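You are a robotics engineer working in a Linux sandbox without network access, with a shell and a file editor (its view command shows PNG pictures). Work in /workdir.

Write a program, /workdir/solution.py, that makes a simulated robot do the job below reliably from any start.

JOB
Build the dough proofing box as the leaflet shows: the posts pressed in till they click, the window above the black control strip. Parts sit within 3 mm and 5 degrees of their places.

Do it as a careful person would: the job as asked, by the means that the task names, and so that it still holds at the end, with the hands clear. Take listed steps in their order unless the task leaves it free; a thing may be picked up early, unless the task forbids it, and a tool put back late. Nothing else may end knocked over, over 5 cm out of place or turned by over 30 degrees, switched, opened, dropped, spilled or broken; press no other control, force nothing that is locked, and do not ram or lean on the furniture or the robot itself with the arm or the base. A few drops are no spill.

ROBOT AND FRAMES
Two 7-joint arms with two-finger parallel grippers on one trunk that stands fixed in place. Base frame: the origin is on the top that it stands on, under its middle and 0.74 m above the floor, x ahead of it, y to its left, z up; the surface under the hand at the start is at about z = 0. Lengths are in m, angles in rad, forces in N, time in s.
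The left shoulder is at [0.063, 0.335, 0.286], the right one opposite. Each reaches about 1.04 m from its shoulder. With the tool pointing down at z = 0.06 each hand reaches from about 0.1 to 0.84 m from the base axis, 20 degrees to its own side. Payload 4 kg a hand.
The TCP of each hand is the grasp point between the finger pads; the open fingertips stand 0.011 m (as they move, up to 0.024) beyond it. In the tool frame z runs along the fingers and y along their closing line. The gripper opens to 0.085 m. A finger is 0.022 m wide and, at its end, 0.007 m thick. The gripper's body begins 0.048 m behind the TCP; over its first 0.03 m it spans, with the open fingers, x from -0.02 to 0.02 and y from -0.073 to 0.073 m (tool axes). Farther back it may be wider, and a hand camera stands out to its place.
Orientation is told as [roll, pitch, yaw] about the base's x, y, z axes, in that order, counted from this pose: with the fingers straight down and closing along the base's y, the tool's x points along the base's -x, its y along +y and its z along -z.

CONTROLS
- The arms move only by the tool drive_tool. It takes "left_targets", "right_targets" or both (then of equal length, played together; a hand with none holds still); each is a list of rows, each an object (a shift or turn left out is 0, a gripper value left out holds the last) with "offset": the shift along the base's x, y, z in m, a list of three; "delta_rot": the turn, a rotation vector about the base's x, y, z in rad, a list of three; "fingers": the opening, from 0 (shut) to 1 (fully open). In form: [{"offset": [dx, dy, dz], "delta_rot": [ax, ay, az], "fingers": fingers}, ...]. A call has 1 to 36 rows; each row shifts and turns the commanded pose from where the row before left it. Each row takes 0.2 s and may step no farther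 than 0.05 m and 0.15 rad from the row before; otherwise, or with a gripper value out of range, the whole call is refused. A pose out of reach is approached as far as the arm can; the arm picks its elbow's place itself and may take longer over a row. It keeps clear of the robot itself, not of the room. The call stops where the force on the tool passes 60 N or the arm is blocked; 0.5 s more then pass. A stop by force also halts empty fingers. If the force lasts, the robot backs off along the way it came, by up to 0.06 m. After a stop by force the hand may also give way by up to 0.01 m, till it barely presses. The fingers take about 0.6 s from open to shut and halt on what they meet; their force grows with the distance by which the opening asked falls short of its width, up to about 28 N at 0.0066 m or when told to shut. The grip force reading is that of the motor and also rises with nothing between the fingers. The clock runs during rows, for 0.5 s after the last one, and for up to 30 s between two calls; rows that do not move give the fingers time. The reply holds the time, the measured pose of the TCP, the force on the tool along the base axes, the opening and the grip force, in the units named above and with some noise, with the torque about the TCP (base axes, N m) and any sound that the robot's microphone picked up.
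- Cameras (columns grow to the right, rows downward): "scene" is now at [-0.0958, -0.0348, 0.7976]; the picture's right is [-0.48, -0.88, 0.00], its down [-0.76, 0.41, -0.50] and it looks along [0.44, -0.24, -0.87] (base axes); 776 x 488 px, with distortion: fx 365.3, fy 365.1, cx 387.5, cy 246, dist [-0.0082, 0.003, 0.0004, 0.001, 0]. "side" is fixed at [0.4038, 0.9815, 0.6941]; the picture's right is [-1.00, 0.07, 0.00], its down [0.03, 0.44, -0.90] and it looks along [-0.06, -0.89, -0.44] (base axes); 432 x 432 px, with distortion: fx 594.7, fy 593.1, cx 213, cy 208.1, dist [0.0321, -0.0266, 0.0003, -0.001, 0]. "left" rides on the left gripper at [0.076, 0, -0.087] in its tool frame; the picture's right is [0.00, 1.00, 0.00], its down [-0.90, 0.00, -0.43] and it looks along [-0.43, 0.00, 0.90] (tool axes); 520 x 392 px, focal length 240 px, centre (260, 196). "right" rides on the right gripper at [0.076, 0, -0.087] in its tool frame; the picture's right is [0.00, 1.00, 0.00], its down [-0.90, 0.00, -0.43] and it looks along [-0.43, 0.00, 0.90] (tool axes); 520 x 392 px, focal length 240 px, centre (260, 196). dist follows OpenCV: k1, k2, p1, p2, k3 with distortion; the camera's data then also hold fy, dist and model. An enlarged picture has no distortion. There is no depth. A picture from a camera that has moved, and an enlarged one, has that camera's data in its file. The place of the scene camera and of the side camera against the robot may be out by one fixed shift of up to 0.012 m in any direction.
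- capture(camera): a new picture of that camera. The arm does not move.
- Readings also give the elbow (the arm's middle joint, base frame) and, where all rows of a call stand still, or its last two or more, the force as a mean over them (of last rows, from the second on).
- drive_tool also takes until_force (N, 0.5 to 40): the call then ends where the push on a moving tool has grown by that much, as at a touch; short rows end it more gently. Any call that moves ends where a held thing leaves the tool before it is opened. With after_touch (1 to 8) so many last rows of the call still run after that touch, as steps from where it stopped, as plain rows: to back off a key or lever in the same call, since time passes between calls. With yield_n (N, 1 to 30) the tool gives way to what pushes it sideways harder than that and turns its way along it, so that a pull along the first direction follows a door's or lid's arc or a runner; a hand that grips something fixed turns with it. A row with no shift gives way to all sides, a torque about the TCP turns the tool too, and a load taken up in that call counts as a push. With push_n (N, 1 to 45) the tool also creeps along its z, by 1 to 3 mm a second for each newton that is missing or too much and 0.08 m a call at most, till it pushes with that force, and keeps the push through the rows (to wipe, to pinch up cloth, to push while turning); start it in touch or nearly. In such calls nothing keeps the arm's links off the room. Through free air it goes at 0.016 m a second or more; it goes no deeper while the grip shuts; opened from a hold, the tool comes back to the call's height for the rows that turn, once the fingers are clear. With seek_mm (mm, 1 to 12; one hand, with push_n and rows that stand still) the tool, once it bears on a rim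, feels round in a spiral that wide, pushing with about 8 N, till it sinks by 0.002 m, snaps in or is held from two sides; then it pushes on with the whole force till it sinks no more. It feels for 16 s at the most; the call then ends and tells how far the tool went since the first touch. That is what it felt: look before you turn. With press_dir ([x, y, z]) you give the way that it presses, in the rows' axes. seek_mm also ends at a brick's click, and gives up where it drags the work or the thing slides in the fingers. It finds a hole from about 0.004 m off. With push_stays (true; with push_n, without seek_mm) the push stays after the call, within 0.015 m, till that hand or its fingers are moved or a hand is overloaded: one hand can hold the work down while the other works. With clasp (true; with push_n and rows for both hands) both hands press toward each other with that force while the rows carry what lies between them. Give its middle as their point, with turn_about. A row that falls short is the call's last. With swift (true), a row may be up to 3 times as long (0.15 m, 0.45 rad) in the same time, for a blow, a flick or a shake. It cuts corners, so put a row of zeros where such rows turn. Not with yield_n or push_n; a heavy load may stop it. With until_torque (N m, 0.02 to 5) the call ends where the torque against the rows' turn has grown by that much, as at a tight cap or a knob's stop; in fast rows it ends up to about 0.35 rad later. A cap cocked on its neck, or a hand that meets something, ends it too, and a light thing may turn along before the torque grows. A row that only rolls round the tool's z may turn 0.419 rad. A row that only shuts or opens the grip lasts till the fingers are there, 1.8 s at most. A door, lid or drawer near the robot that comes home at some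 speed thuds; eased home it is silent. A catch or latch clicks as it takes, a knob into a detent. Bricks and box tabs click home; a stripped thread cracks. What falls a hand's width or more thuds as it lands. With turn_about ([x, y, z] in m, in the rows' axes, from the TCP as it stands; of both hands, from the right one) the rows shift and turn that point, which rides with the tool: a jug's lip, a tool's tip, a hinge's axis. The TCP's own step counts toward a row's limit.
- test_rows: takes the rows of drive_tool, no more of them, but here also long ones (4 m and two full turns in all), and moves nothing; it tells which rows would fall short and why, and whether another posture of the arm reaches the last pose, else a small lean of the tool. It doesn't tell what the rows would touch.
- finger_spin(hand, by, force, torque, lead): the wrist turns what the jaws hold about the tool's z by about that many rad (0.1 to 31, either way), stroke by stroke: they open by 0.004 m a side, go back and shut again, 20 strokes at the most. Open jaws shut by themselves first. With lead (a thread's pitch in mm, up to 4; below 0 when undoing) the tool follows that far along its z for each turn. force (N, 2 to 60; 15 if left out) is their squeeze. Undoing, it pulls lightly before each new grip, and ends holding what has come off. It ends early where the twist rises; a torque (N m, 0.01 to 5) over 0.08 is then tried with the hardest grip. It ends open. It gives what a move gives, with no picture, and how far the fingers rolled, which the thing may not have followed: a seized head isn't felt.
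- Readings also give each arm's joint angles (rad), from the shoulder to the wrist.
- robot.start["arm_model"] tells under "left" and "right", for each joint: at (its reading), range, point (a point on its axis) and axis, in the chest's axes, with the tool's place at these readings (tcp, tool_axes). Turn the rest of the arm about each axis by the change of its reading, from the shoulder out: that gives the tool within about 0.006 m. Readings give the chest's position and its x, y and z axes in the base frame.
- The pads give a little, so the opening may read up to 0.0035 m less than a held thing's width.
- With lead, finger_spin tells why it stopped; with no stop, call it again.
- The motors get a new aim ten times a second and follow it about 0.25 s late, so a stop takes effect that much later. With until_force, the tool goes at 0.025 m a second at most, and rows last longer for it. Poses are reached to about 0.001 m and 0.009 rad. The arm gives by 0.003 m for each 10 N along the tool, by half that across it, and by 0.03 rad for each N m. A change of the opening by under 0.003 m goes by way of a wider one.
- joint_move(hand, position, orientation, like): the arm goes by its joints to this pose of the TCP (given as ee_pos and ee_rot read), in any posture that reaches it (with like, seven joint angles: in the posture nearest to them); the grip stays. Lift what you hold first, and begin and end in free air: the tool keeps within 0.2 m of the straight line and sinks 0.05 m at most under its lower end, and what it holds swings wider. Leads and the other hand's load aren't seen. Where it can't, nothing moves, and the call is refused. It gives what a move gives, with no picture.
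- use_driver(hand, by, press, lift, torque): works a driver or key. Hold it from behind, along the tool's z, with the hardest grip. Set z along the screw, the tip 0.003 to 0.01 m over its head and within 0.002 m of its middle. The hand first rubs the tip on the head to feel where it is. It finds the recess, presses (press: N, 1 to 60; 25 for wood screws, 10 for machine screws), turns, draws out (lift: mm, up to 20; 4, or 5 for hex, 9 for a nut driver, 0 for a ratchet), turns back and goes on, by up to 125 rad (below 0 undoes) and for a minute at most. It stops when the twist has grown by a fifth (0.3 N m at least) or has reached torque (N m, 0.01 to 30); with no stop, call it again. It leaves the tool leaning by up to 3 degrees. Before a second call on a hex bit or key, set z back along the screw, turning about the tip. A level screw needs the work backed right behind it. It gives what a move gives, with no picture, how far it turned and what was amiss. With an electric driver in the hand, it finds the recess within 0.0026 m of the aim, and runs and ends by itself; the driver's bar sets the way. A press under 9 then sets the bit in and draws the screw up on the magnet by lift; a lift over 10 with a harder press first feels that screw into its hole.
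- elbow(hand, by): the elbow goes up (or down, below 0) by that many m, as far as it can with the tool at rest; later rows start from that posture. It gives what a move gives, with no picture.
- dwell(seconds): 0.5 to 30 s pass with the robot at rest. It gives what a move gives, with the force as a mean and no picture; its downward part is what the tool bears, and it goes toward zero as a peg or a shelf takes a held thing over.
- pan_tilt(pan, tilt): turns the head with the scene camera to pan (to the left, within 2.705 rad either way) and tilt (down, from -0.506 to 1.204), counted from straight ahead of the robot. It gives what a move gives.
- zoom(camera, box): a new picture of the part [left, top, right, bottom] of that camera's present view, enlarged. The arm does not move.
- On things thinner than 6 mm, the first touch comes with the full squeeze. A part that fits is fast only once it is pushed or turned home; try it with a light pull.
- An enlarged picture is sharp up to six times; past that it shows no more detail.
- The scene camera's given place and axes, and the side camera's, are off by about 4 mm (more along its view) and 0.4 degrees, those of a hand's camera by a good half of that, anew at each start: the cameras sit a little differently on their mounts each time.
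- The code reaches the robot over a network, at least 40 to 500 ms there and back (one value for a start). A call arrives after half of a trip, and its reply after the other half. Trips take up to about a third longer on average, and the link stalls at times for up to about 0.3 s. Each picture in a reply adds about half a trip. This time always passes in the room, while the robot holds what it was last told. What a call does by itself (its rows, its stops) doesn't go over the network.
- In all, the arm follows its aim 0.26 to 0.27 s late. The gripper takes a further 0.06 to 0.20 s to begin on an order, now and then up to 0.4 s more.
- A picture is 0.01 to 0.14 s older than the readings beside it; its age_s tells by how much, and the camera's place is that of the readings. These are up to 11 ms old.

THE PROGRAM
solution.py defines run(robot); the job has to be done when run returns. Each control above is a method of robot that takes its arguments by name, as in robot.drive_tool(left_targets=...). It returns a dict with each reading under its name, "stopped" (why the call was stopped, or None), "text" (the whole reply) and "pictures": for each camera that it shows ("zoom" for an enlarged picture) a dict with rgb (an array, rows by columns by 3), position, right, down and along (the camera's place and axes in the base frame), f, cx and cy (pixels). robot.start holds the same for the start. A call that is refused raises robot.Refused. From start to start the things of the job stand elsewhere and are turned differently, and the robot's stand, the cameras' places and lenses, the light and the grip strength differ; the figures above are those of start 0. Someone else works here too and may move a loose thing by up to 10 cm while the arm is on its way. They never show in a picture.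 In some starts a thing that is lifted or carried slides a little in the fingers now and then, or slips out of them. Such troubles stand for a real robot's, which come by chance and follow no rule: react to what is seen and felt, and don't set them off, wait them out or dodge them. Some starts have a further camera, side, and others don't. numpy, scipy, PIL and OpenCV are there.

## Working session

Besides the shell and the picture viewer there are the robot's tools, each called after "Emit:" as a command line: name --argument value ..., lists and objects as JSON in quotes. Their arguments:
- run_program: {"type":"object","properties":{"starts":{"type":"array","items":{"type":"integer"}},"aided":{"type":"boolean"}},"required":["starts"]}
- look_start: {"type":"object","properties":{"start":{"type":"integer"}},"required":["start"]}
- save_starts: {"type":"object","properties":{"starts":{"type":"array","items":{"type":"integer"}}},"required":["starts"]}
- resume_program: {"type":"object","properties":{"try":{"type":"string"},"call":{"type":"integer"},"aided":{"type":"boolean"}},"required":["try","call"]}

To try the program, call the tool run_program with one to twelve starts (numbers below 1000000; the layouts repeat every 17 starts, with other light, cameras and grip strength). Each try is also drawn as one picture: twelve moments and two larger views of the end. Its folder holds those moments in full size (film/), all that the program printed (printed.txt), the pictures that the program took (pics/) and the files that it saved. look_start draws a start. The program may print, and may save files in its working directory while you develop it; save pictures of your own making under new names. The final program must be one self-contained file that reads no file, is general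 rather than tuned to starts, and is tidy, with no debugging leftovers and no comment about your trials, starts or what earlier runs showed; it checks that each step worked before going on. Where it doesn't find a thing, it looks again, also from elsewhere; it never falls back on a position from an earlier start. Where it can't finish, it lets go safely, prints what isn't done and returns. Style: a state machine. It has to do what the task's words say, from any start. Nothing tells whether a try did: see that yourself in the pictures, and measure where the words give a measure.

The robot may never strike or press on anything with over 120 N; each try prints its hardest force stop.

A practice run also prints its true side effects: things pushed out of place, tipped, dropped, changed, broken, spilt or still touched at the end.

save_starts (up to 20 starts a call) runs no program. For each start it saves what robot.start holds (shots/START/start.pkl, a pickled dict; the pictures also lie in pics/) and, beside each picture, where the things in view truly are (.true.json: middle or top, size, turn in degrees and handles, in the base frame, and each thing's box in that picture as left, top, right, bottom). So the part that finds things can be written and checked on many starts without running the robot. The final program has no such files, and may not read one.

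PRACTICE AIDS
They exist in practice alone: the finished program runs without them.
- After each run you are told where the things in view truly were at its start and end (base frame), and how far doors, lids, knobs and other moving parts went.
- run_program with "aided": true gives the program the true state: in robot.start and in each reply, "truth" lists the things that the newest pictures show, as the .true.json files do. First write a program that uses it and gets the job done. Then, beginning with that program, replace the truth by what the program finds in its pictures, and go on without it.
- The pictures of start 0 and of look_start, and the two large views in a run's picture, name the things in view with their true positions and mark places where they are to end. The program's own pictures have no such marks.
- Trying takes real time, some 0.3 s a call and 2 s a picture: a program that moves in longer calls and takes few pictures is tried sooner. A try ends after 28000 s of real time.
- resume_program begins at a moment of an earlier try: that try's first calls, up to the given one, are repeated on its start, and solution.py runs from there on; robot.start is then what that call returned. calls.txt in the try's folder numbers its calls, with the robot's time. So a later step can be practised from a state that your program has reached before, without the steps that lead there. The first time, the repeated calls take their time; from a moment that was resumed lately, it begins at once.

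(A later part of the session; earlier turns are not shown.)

```bash
cd /workdir; cat tmp/x2.py; cat tmp/xc.py; cat tmp/ed.py; cat tmp/lib.py; cat tmp/tl.py; cat tmp/lg.sh; cat tmp/pl.sh; cat tmp/fake.py; ls; ls runs | tail -50
```

```text
def say(*a): builtins.print(*a)
def tr(b, name="short", tag="", pic=True):
    if pic: b.eyes.look("scene", [block(frame(*b.arm.pose[:2, 3]), (0.22, 0.22, 0.15))])
    t = min([t for t in D.truth if name in t["name"]] or [None], key=lambda t: np.linalg.norm(np.array(t["centre"]) - b.arm.pose[:3, 3]) if t else 0)
    a = b.arm
    say(tag, t and (t["centre"], t["yaw"], t["tilt"], t["foot_top_z"]), "| hand", np.round(station(a.pose), 4), "op", a.reading("opening"), "F", b.link.readings.get(a.side + "_mean force", a.reading("wrist_force")), str(b.link.readings.get("stopped"))[24:60])
    return t
def rx(a): return rigid((0, 0, 0), (a, 0, 0))
def tip_pose(point, lean, opening, flip):
    """Hinge frame: the leading finger's outer tip corner at the point; wrist leaning to +y."""
    return rigid(point, (-lean, 0, 0)) @ frame(0, opening / 2 + 0.006, finger_length(opening), flip)
def main(robot, b):
    B = b.arm; A = b.other(B); W = SHORT_PANEL; op = 0.0; PUSH = 4
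    H = frame(0.499, -0.441, 0, np.radians(181)) @ frame(y=-W / 2)
    def st(tag, pic=False):
        tr(b, tag=tag, pic=pic)
    def sweep(th, lean, W=W): return H @ tip_pose(rx(th)[:3, :3] @ [0, W, 0.0005], lean, op, fb)
    fb = min((0, np.pi), key=lambda f: B.rate(station(H @ tip_pose((0, W, 0), 0, op, f))[None], b.fixed(B), 0.1)[0])
    opts = [H @ frame(0, -0.014, 0, az) @ tip_pose((0, 0, 0), -beta, 0, f) for az in (-0.6, 0, 0.6) for beta in (0.5, 0.65, 0.8) for f in (0, np.pi)]
    c = A.rate(station(np.array(opts)), b.world.room() + A.links()[:1] + b.world.solids(b.part), 0.1); say(c)
    if robot is None: return
    b.park(B)
    pa = opts[np.argmin(c)]
    b.travel(A, raised(pa, 0.04), 0)
    A.move(raised(pa, 0.018)); A.move(raised(pa, -0.006), until_force=3, pace=0.05); say("A touch", (A.pose - pa)[:3, 3], A.reading("opening"))
    A.move(raised(A.pose, -0.001))
    pb = sweep(0, 0, W + 0.008)
    b.travel(B, raised(pb, 0.03), op)
    B.move(raised(pb, 0.006)); B.settle(raised(pb, 0.004))
    B.move(raised(pb, -0.004), until_force=2, pace=0.05); st("touch %.4f" % pb[2, 3])
    z = B.pose[2, 3] + 0.0008
    B.settle(raised(B.pose, 0.0008))
    B.move(raised(frame(*(-0.04 * H[:3, 1])) @ pb, z - pb[2, 3]), until_force=4, pace=0.05); st("pushed", True)
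    H = frame(*(B.pose - sweep(0, 0))[:3, 3]) @ H
    last = (0, 0)
    for th, lean in [(.08, 0), (.25, 0), (.45, 0), (.65, .1), (.85, .2), (1.0, .3), (1.15, .45), (1.33, .72)]:
        fix = B.pose[:3, 3] - sweep(*last)[:3, 3]
        leg = [station(frame(*fix) @ sweep(*(np.array(last) + (np.array([th, lean]) - last) * s))) for s in (0.25, 0.5, 0.75, 1)]
        mid = (th + last[0]) / 2
        B.drive([leg], pace=0.2, push_n=PUSH, press_dir=(-H[:3, :3] @ [0, np.cos(mid), np.sin(mid)]).tolist(), push_stays=True)
        last = (th, lean); tr(b, tag="%.0f fix %s" % (np.degrees(th), np.round(fix @ H[:3, :3] * 1e3, 1)), pic=th in (.25, .65, 1.0, 1.33))
    dump(b, "experiment")
    B.set_fingers(0.036); b.link.call("dwell", seconds=1); tr(b, tag="drop")
    grip = H @ rx(1.2) @ frame(y=W - 0.008) @ rx(-np.pi / 2) @ frame(yaw=fb)
    B.move(grip, pace=0.2); tr(b, tag="around")
    B.set_fingers(0); B.move(raised(B.pose, 0.04), pace=0.3); tr(b, tag="lift")
def say(*a): builtins.print(*a)
def tr(b, name="short", tag="", pic=True):
    if pic: b.eyes.look("scene", [block(frame(*b.arm.pose[:2, 3]), (0.22, 0.22, 0.15))])
    t = min([t for t in D.truth if name in t["name"]] or [None], key=lambda t: np.linalg.norm(np.array(t["centre"]) - b.arm.pose[:3, 3]) if t else 0)
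    a = b.arm
    say(tag, t and (t["centre"], t["yaw"], t["tilt"], t["foot_top_z"]), "| hand", np.round(station(a.pose), 4), "op", a.reading("opening"), "F", b.link.readings.get(a.side + "_mean force", a.reading("wrist_force")), str(b.link.readings.get("stopped"))[24:60])
    return t
def rx(a): return rigid((0, 0, 0), (a, 0, 0))
def ed(f,*pairs):
    p='/workdir/src/'+f; s=open(p).read()
    for a,b in zip(pairs[::2],pairs[1::2]):
        assert s.count(a)==1,(f,s.count(a),a)
        s=s.replace(a,b)
    open(p,'w').write(s)
def fn(f,name,new,cls=None):
    """replace a whole def (or add after, if new starts with +)"""
    import re
    p='/workdir/src/'+f; L=open(p).read().split('\n'); k=0
    if cls: k=[i for i,l in enumerate(L) if l.startswith('class '+cls)][0]
    i=[i for i,l in enumerate(L) if i>=k and re.match(r'\s*def '+name+r'\(',l)][0]
    ind=len(L[i])-len(L[i].lstrip()); j=i+1
    while j<len(L) and (not L[j].strip() or len(L[j])-len(L[j].lstrip())>ind): j+=1
    while not L[j-1].strip(): j-=1
    if new.startswith('+'): L[j:j]=['']*(1 if ind else 2)+new[1:].strip('\n').split('\n')
    elif not new: del L[i:j+(1 if ind else 2)]
    else: L[i:j]=new.strip('\n').split('\n')
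    open(p,'w').write('\n'.join(L))
import sys,pickle,time,glob,copy,os
exec(''.join(open(f).read() for f in sorted(glob.glob('/workdir/src/[1-9]_*.py'))))
np.set_printoptions(precision=3,suppress=True,linewidth=200)
NAMES = {"base": "proofer base", "pan": "water pan", "rack": "slatted rack", "lid": "proofer lid", "post stand": "post stand", "panel stand": "panel stand",
         "post": "corner post", "back panel": "long back panel", "side panel": "short side panel", "window": "clear window panel"}
def fmt(p):
    s = station(p); return "(%.4f %.4f %.4f y%.1f p%.1f)" % (*s[:3], np.degrees(s[3]), np.degrees(s[4]))
def versus(T,name, pose, h):
    L = [t for t in T if t["name"] == NAMES[name.rstrip(" 1234")]]
    if not L: return ""
    c = apply(pose, (0, 0, h / 2)); t = min(L, key=lambda t: np.linalg.norm(c - t["centre"]))
    e = (np.array(t["centre"]) - c) @ pose[:3, :3] * 1e3
    return " T-E(%.1f %.1f %.1f y%.1f tilt%d)" % (*e, wrap(t["yaw"] - np.degrees(station(pose)[3]), 90), t["tilt"])
class S: pass
def load(f):
    if not os.path.exists(f): f=sorted(glob.glob('/workdir/runs/'+f.replace(':','*/v')+'*.pkl'))[0]
    d=pickle.load(open(f,'rb')); s=S(); s.d=d; s.f=f
    d['shot']['rgb']=cv2.imdecode(d['shot']['rgb'],1)
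    rb=S(); rb.start={**d['readings'],'arm_model':d['model'],'pictures':{}}
    s.b=b=Builder(rb); w=s.w=b.world; w.where=d['where']; w.leaflets=d['leaflets']
    for p,(h,o) in zip(w.parts,d['parts']): p.holder,p.offset=h,o
    b.eyes.mounts[d['camera']]=d['mount']; s.v=b.eyes.view(d['camera'],d['shot'],d.get('close',False)); s.T=d['truth']
    s.part=([p for p in w.parts if p.name==d['part']] or [None])[0]
    if s.part: b.todo=w.parts[w.parts.index(s.part):]
    if d['plan']: b.plan=Plan(b.arms[d['plan'][0]],*d['plan'][1:3])
    return s
def canvas(s,k=2,mask=True):
    img=np.clip(s.v.rgb[:,:,::-1],0,255).astype('u1'); s.k=k
    img=cv2.resize(img,None,fx=k,fy=k,interpolation=cv2.INTER_CUBIC)
    if mask:
        c,_=cv2.findContours(cv2.resize(s.v.hidden,None,fx=k,fy=k,interpolation=cv2.INTER_NEAREST),cv2.RETR_LIST,cv2.CHAIN_APPROX_SIMPLE); cv2.drawContours(img,c,-1,(255,0,255),1)
    cv2.putText(img,'/'.join(s.f.split('/')[-2:])[:-4],(3,14),0,0.5,(0,0,255),1); s.img=img; return img
def dots(s,pix,col,r=1):
    for p in pix:
        if np.isfinite(p).all() and np.abs(p).max()<9999: cv2.circle(s.img,tuple(np.round((p*s.k-0.5)*16).astype(int)),int(r*16),col,-1,cv2.LINE_AA,4)
def edges(s,model,pose,reach=0.003,screens=()):
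    E=Edges(*map(np.concatenate,zip(*model(apply(inverse(pose),s.v.eye)))))
    dots(s,s.v.project(apply(pose,E.point)),(0,255,0),0.8)
    if reach: dots(s,trace(s.v,model,pose,reach,screens)[1],(0,0,255),0.8)
def wire(s,b,col=(255,128,0)):
    P=s.v.project(apply(b.pose,grid(both(1),both(1),both(1))*b.half))*s.k
    for i in range(8):
        for k in(1,2,4):
            if not i&k: cv2.line(s.img,tuple(np.clip(P[i],-9999,9999).astype(int)),tuple(np.clip(P[i|k],-9999,9999).astype(int)),col,1)
def tile(ims,cols,out='/workdir/tmp/a.png'):
    H=max(i.shape[0] for i in ims); W=max(i.shape[1] for i in ims); M=np.zeros(((len(ims)+cols-1)//cols*H,cols*W,3),np.uint8)
    for k,i in enumerate(ims): r,c=divmod(k,cols); M[r*H:r*H+i.shape[0],c*W:c*W+i.shape[1]]=i
    cv2.imwrite(out,M)
def tpose(s,name):
    L=[t for t in s.T if t['name']==NAMES[name]]
    return L and frame(*L[0]['centre'][:2],0,np.radians(L[0]['yaw']))
exec(open('/workdir/tmp/lib.py').read())
CASES=[('012_start41',180,202),('013_start54',153,175),('012_start46',402,423),('013_start36',232,253),('013_start43',62,83),('012_start46',40,62),('012_start46',83,106),('013_start55',40,62),('012_start45',66,89),('012_start45',105,126),('012_start45',142,163),('012_start36',242,265),('012_start38',344,366)]
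def case(k,wide=True):
    r,a,b=CASES[k]
    L=[load(f) for f in sorted(glob.glob('/workdir/runs/%s/v*lost*'%r)) if a<=int(os.path.basename(f)[1:4])<=b]
    return [s for s in L if s.d['camera']!='scene' and (s.v.focal<260)==wide]
def truth(L):
    n=NAMES[L[0].part.name.rstrip(' 1234')]; T={}
    for s in L:
        for t in s.T:
            if t['name']==n: T[tuple(t['centre'])]=(t['centre'],t['yaw'],t['tilt'])
    return list(T.values())
def show(tag,pose,kind,T):
    m=(pose@kind.centre)[:3,3]; t=min(T,key=lambda t:np.linalg.norm(m-t[0])) if T else None
    print('   ',tag,m,'tilt %.0f'%np.degrees(tilt(pose)),t and (np.round((t[0]-m)*1e3,1),t[1:]))
if __name__=='__main__':
  ims=[]
  for k in eval(sys.argv[1]):
    L=case(k); s=L[-1]; w=s.w; part=s.part; kind=part.kind; w.where.pop(part.name,None); t0=time.time(); T=truth(L)
    pose,merit=w.spot(part,[x.v for x in L])
    if pose is None: print(k,'none'); continue
    show('%d %s %.2f t%.1f'%(k,part.name,merit,time.time()-t0),pose,kind,T)
    s=L[0]; canvas(s,1); wire(s,block(pose,kind.size)); ims.append(s.img)
    if len(sys.argv)>2:
        Z=[x.v for x in case(k,False)]
        for g in [pose]+[pose@kind.centre@frame(pitch=np.pi)@inverse(kind.centre)]*(kind is POST):
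            f=w.fit_loose(part,Z,g,(0.004,0.002,0.001)); show('     zoom %.2f/%d'%(f.support,f.count),f.pose,kind,T)
  tile(ims,3)
#!/bin/bash
# usage: lg.sh run from to [extra grep -v]
sed -e 's/TRUE-EST/TE/g; s/stopped in row [0-9]* (\(left\|right\) hand): //; s/the force on the tool changed by as\( m[uch]*\)\?/TOUCH/; s/\[(.left_mean force.*//; s/ 0.0000//g; s/ real=[0-9]*//; s/ p-\?0.0)/)/g; s/ tilt0//g; s/  */ /g' /workdir/runs/$1/log.txt | awk -v a=$2 -v b=$3 '{ if (match($0,/#[0-9]+/)) n=substr($0,RSTART+1,RLENGTH-1)+0; if (n>=a && n<=b) print }' | grep -v "CHOOSE\|RELEASE\|CHECK\|GRIP\|SEAT${4:+\|$4}" | cut -c1-170
cd /workdir; export OMP_NUM_THREADS=1 OPENBLAS_NUM_THREADS=1; (python3 tmp/fake.py "range(9)" > tmp/o1.txt 2>&1 &  python3 tmp/fake.py "range(9,17)" > tmp/o2.txt 2>&1; wait); cat tmp/o1.txt tmp/o2.txt | grep -v "is built" | cut -c1-260
"""Kinematic stand-in robot with true places: tests only the planning."""
import sys,pickle,time,glob; sys.path.insert(0,'/workdir/tmp')
sys.argv=sys.argv+['']
from lay import truth
exec(''.join(open(f).read() for f in sorted(glob.glob('/workdir/src/[1-9]_*.py'))))
np.set_printoptions(precision=3,suppress=True,linewidth=200)
def tpose(s):
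    T=truth(s%17); 
    for k,v in truth(s%17+17).items():
        if len(v)>len(T.get(k,[])): T[k]=v
    o={}
    def f(t,dy=0): return frame(t['centre'][0],t['centre'][1],0,np.radians(t['yaw']))@frame(y=dy)
    for k,n in dict(base='proofer base',lid='proofer lid',pan='water pan',rack='slatted rack').items(): o[k]=f(T[n][0])
    o['panel stand']=f(T['long back panel'][0],-0.063)
    o['post stand']=frame(*np.mean([t['centre'][:2] for t in T['corner post']],0),0,np.radians(T['corner post'][0]['yaw']))
    return o
class Fake:
    class Refused(Exception): pass
    def __init__(s,n):
        s.start=pickle.load(open(f'/workdir/shots/{n}/start.pkl','rb')); s.r=dict(s.start); s.rows=0; s.worst=1; s.q=0
    def drive_tool(s,**k):
        h='left' if 'left_targets' in k else 'right'; arm=s.b.arms[h]; p=arm.pose; P=[]
        for r in k[h+'_targets']:
            assert np.linalg.norm(r.get('offset',[0]))<=0.05 and np.linalg.norm(r.get('delta_rot',[0]))<=0.15,r
            p=p.copy(); p[:3,3]+=r.get('offset',0); p[:3,:3]=rigid((0,0,0),r.get('delta_rot',(0,0,0)))[:3,:3]@p[:3,:3]; P.append(station(p))
            if 'fingers' in r: s.r[h+'_opening']=r['fingers']*0.085 or s.b.part.kind.width
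        s.rows+=len(P)+2.5
        q,j,miss=arm.chain.follow(arm.angles,np.array([P])); room=arm.clearance(np.array([P]),j,s.b.fixed(arm))[0]
        if (miss[0]>0.003 or room<0.01) and s.state not in('align','seat','release'): print('   !! miss %.3f room %.3f'%(miss[0],room),s.state,s.b.todo[0].name if s.b.todo else '',q[0,-1])
        s.r=dict(s.r); s.r[h+'_joint angles']=q[0,-1]; s.r[h+'_ee_pos']=p[:3,3]; s.r[h+'_ee_rot']=Rotation.from_matrix((p@frame(yaw=np.pi))[:3,:3]).as_euler('xyz'); s.r['stopped']=None
        return s.r
    def joint_move(s,hand,like,**k): s.r=dict(s.r); s.r[hand+'_joint angles']=np.array(like); s.rows+=12; s.q+=1; return s.r
    def dwell(s,**k): return s.r
def test(n):
    f=Fake(n); b=Builder(f); f.b=b; tp=tpose(n); t0=time.time()
    v0=b.eyes.view('scene',f.start['pictures']['scene']); b.world.find_room(v0); b.world.find_room=lambda v:True
    b.eyes.look=lambda *a:None; b.find=lambda *a:b.world.where.update(tp); b.world.track=lambda *a:True; b.measure_hold=lambda *a:None; b.world.measure=lambda *a,**k:Fit(None,None,0.7,9); b.check=lambda:(b.todo.pop(0),b.choose)[1]; b.link.__class__.sounds=property(lambda s:'snap',lambda s,v:None)
    def cal(): b.eyes.calibrated.add(b.arm.side); b.part.tries-=1; return b.choose
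    b.calibrate=cal; st=b.survey; o=''
    try:
        while st:
            f.state=st.__name__; st=st()
            if f.state=='grip': g=station(b.plan.grip); o+=' %s:%s%.1f'%(b.part.name[:2],b.arm.side[0],b.plan_cost)+('(%.0f,%.2f)'%(g[0]*1e3,g[4]) if g[0] or abs(g[4])>0.01 else '')
    except Trouble as t: o+=' TROUBLE %s in %s %s'%(t,f.state,b.part.name)
    print(n,o,'sim %.0f cpu %.0f jm %d'%(f.rows*0.2,time.time()-t0,f.q),flush=True)
if __name__=='__main__':
    for n in eval(sys.argv[1]): test(n)
build.sh
pics
runs
shots
solution.py
src
start0
tmp
010_start9
011_start0
011_start1
011_start10
011_start12
011_start2
011_start3
011_start4
011_start5
011_start6
011_start7
011_start8
011_start9
012_start34
012_start35
012_start36
012_start38
012_start40
012_start41
012_start43
012_start44
012_start45
012_start46
012_start47
012_start48
013_start34
013_start36
013_start38
013_start43
013_start44
013_start49
013_start50
013_start52
013_start53
013_start54
013_start55
013_start56
014_start53
015_start55
016_start52
017_start52
018_start52
019_start52
020_start52
021_start52
022_start52
023_start52
024_start52
025_start52
026_start52
```

```bash
cd /workdir; grep -h -A1 "ALIGN" runs/013_*/log.txt | grep -v "^--" | paste - - | awk '{print $5, $(NF>0?0:0)}' | sed -e 's/#[0-9]* t=.*ALIGN//' | awk '{for(i=1;i<=NF;i++) if($i=="measure") print $1, $(i+2)}' | sort | awk '{split($2,a,"/"); if(!($1 in m)||a[2]+0<m[$1]) m[$1]=a[2]+0; if(!($1 in s)||a[1]<s[$1]) s[$1]=a[1]; n[$1]++} END{for(k in m) print k, n[k], "min count", m[k], "min support", s[k]}'; grep -h "placed" runs/013_*/log.txt runs/012_*/log.txt| sed 's/TRUE-EST([^)]*)//' | grep "pan \|rack\|lid" | awk '{print $2,$4,$5,$6,$7,$8,$9,$10,$11}' | sort | awk 'NR%3==0'; bash tmp/lg.sh 013_start38 0 60 | cut -c1-130 | tail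 -22;  bash tmp/lg.sh 013_start55 0 200 | cut -c1-130 | grep -A8 CALIB | tail -20
```

```text
side 12 min count 135 min support 0.91
pan 9 min count 51 min support 1.00
window 4 min count 53 min support 0.68
back 13 min count 217 min support 0.87
rack 8 min count 4 min support 1.00
post 35 min count 46 min support 0.89
lid 1.00/135 [ 0.8 -0.4 0.3 3.5 -1.9 -0.2]
lid 1.00/146 [-1. -0.1 0.1 2. -0.2 3.9] 
pan 0.70/63 [ 0.3 -0.5 -1.3 3.8 -13.7 5.8]
pan 0.86/77 [ 0.2 0.9 -1. 19.3 18.8 5.6]
pan 0.87/78 [ 0.6 -0.2 -1. 11. -2.1 4.6]
pan 0.90/81 [-0.4 0.2 -0.6 1.3 9.9 -2.8] 
pan 0.92/83 [ 1.4 0.1 -4.7 1.8 -1.6 -3.3]
pan 0.94/85 [ 0. -0. -3.7 5. -14. 1.9]
pan 0.98/88 [ 0.6 0.1 -2.6 1.3 11.2 4.6]
rack 1.00/222 [-0.4 -0.7 -1.5 2. 3.6 -6.1] 
rack 1.00/223 [-0.1 0.2 -1.6 1.5 1.1 0.4] 
rack 1.00/228 [ 0. -0.5 -0.9 -6.6 -1.4 4.4]
rack 1.00/230 [ 0.3 -0.8 -1.5 -1.8 -1.5 -2.8]
rack 1.00/232 [ 0.1 0.9 -2.4 1.8 0.2 5.7]
rack 1.00/232 [-0.4 0.6 -2.2 -1.4 -0.1 11.2] 
 #37 hold 0.74 nominal TE(1.6 0.1 -0.6 y-0.3) fit TE(0.4 0.6 -0.0 y-0.3) p0.5
 #39 r (0.2798 -0.3507 0.0719 y66.9 p26.6) F [0.1, -0.5, -0.4] T [0.04, 0.0, -0.01] op 0.056 
 #43 r (0.2797 -0.3497 0.0635 y66.8 p25.9) F [0.2, -0.5, 0.5] T [0.01, -0.05, -0.03] op 0.056 TOUCH 
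 over seat 3.3 []
 #44 r (0.2798 -0.3496 0.0631 y66.8 p25.9) F [0.5, 0.0, 0.0] T [0.0, 0.02, 0.02] op 0.0785 
 #46 measure base 1.00/117 [-0.1 0.4 0.5 0. ] TE(1.7 0.9 0.0 y0.3)
 #46 find base 0.025 0.66 (0.2794 -0.3500 y-113.3) TE(2.9 0.8 0.5 y0.3)
 #46 measure base 1.00/117 [ 1.3 -0.1 0.5 0.1] TE(1.7 0.9 0.0 y0.3)
 placed pan TE(0.8 0.5 0.0 y-0.7) fit 0.86/77 [ 2.9 -0.2 -6.2 1.1 -7.7 -4.4]
 plan right grip (0.0000 0.0414 y180.0 p17.2) seat (0.0000 0.0340 y0.0) cost 2.96
#46 t=92 APPROACH rack
 #49 measure rack 1.00/232 [-2.1 1.2 -0.6 30.4] TE(0.2 1.7 0.6 y-0.2)
 #49 find rack 0.025 0.97 (0.3759 -0.6483 y-157.1) TE(1.7 -1.0 0.0 y0.1)
 #49 measure rack 1.00/232 [ 1.4 -2.7 -0.6 5.4] TE(0.3 1.7 0.6 y-0.2)
 #51 measure rack 0.99/192 [ 0.3 0.2 -0.7 0.3] TE(-0.1 1.5 0.7 y-0.2)
 #51 find rack 0.025 0.80 (0.3713 -0.6434 y-156.8) TE(-0.6 5.3 0.0 y-0.2)
 #51 measure rack 0.99/192 [-0.6 3.8 -0.7 0.3] TE(-0.1 1.5 0.7 y-0.2)
 #53 r (0.3731 -0.6460 0.0416 y23.5 p17.2) F [0.0, 0.2, 0.7] T [0.02, 0.03, 0.04] op 0.05 
 #57 r (0.3743 -0.6466 0.0410 y23.5 p17.2) F [-0.1, 0.9, 0.5] T [-0.05, 0.03, -0.01] op 0.0432 
#58 t=112 CARRY rack
 #59 hold 0.51 nominal TE(1.2 -0.3 0.6 y-0.6) fit TE(0.3 -0.3 0.2 y-0.6) p-0.0
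#60 t=116 ALIGN rack
#12 t=40 CALIBRATE pan
 #15 measure base 0.49/84 [ 0.3 0.6 2.9 -8.3] TE(-9.6 0.3 -2.4 y0.2)
 #15 find base 0.025 0.84 (0.2775 -0.3542 y-112.7) TE(-1.7 0.9 0.5 y-0.3)
 #15 measure base 1.00/174 [-0. 0.5 3.6 -8.5] TE(-1.7 0.4 -3.1 y0.2)
 #18 measure base 1.00/159 [-0.9 1.1 3.9 -0.1] TE(-0.8 -0.7 -3.4 y0.2)
 #18 find base 0.025 0.86 (0.2790 -0.3554 y-113.2) TE(-2.3 -0.9 0.5 y0.2)
 #18 measure base 1.00/159 [-1.5 -0.2 3.9 -0.1] TE(-0.8 -0.7 -3.4 y0.2)
 #21 measure base 1.00/164 [-0.2 -0.8 3.6 -0.2] TE(-0.6 0.1 -3.1 y0.2)
 #21 find base 0.025 0.90 (0.2783 -0.3530 y-113.2) TE(-0.3 0.6 0.5 y0.2)
```

```bash
cd /workdir; for r in 013_start38 013_start55; do grep -h "CALIB\|mount\|Trouble\|plan \|Not done" runs/$r/log.txt | cut -c1-120 | tail -12; done; grep -A7 CALIB runs/013_start38/log.txt | tail -9 | cut -c1-130
```

```text
    mount 0.77/535 [0. 0. 0. 0. 0. 0.]  TRUE-EST(-0.5 -1.1 0.5 y0.2 tilt0)
    plan left grip (0.0000 0.0000 0.1072 y0.0 p-8.6) seat (0.0000 -0.0700 0.0340 y0.0 p-0.0) cost 2.76
#331 t=602 real=705 CALIBRATE window
    mount 0.74/523 [0. 0. 0. 0. 0. 0.]  TRUE-EST(1.7 -0.8 0.5 y0.1 tilt0)
    plan left grip (0.0000 0.0000 0.1072 y0.0 p-8.6) seat (0.0000 -0.0700 0.0340 y0.0 p-0.0) cost 2.68
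#343 t=619 real=722 CALIBRATE window
    mount 0.75/522 [0. 0. 0. 0. 0. 0.]  TRUE-EST(-0.5 -1.3 0.5 y0.2 tilt0)
    plan left grip (0.0000 0.0000 0.1072 y0.0 p-8.6) seat (0.0000 -0.0700 0.0340 y0.0 p-0.0) cost 2.75
#357 t=640 real=740 CALIBRATE window
    mount 0.77/522 [0. 0. 0. 0. 0. 0.]  TRUE-EST(1.4 0.1 0.5 y0.2 tilt0)
    plan left grip (0.0000 0.0000 0.1072 y0.0 p-8.6) seat (0.0000 -0.0700 0.0340 y0.0 p-0.0) cost 2.75
Not done: window, lid
    mount 0.74/519 [0. 0. 0. 0. 0. 0.]  TRUE-EST(1.0 2.0 0.5 y-0.5 tilt0)
    plan left grip (0.0000 0.0000 0.1072 y0.0 p-8.6) seat (0.0000 -0.0700 0.0340 y0.0 p-0.0) cost 2.89
#449 t=704 real=881 CALIBRATE window
    mount 0.73/529 [0. 0. 0. 0. 0. 0.]  TRUE-EST(-0.7 0.9 0.5 y-0.6 tilt0)
    plan left grip (0.0000 0.0000 0.1072 y0.0 p-8.6) seat (0.0000 -0.0700 0.0340 y0.0 p-0.0) cost 2.93
#461 t=719 real=894 CALIBRATE window
    mount 0.75/524 [0. 0. 0. 0. 0. 0.]  TRUE-EST(0.8 1.8 0.5 y-0.5 tilt0)
    plan left grip (0.0000 0.0000 0.1072 y0.0 p-8.6) seat (0.0000 -0.0700 0.0340 y0.0 p-0.0) cost 2.89
#473 t=733 real=909 CALIBRATE window
    mount 0.75/538 [0. 0. 0. 0. 0. 0.]  TRUE-EST(-0.5 1.1 0.5 y-0.5 tilt0)
    plan left grip (0.0000 0.0000 0.1072 y0.0 p-8.6) seat (0.0000 -0.0700 0.0340 y0.0 p-0.0) cost 2.89
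Not done: window, lid
--
#357 t=640 real=740 CALIBRATE window
    #360 measure base 0.80/130 [-0.3 -0.1 -2.   0.2]  TRUE-EST(-0.3 -1.2 2.5 y0.2 tilt0)
    #360 find base 0.025 0.73 (0.2869 -0.3360 0.0000 y-113.2 p0.0) TRUE-EST(17.8 -1.0 0.5 y0.2 tilt0)
    #360 measure base 0.42/66 [  1.7   0.9   0.2 -18.3]  TRUE-EST(16.2 -1.6 0.3 y1.3 tilt0)
    #360 find base 0.15 0.72 (0.2779 -0.3570 0.0000 y-108.7 p0.0) TRUE-EST(-5.1 -0.6 0.5 y-4.3 tilt0)
    #360 measure base 0.20/29 [ 3.2  0.9 -0.2 31.2]  TRUE-EST(-8.3 -1.3 0.7 y-6.1 tilt0)
    #363 measure base 0.84/123 [-1.6 -0.5 -1.3  0.1]  TRUE-EST(1.3 -0.7 1.8 y0.2 tilt0)
    #363 find base 0.025 0.69 (0.2830 -0.3477 0.0000 y-116.1 p0.0) TRUE-EST(5.6 -1.7 0.5 y3.1 tilt0)
```

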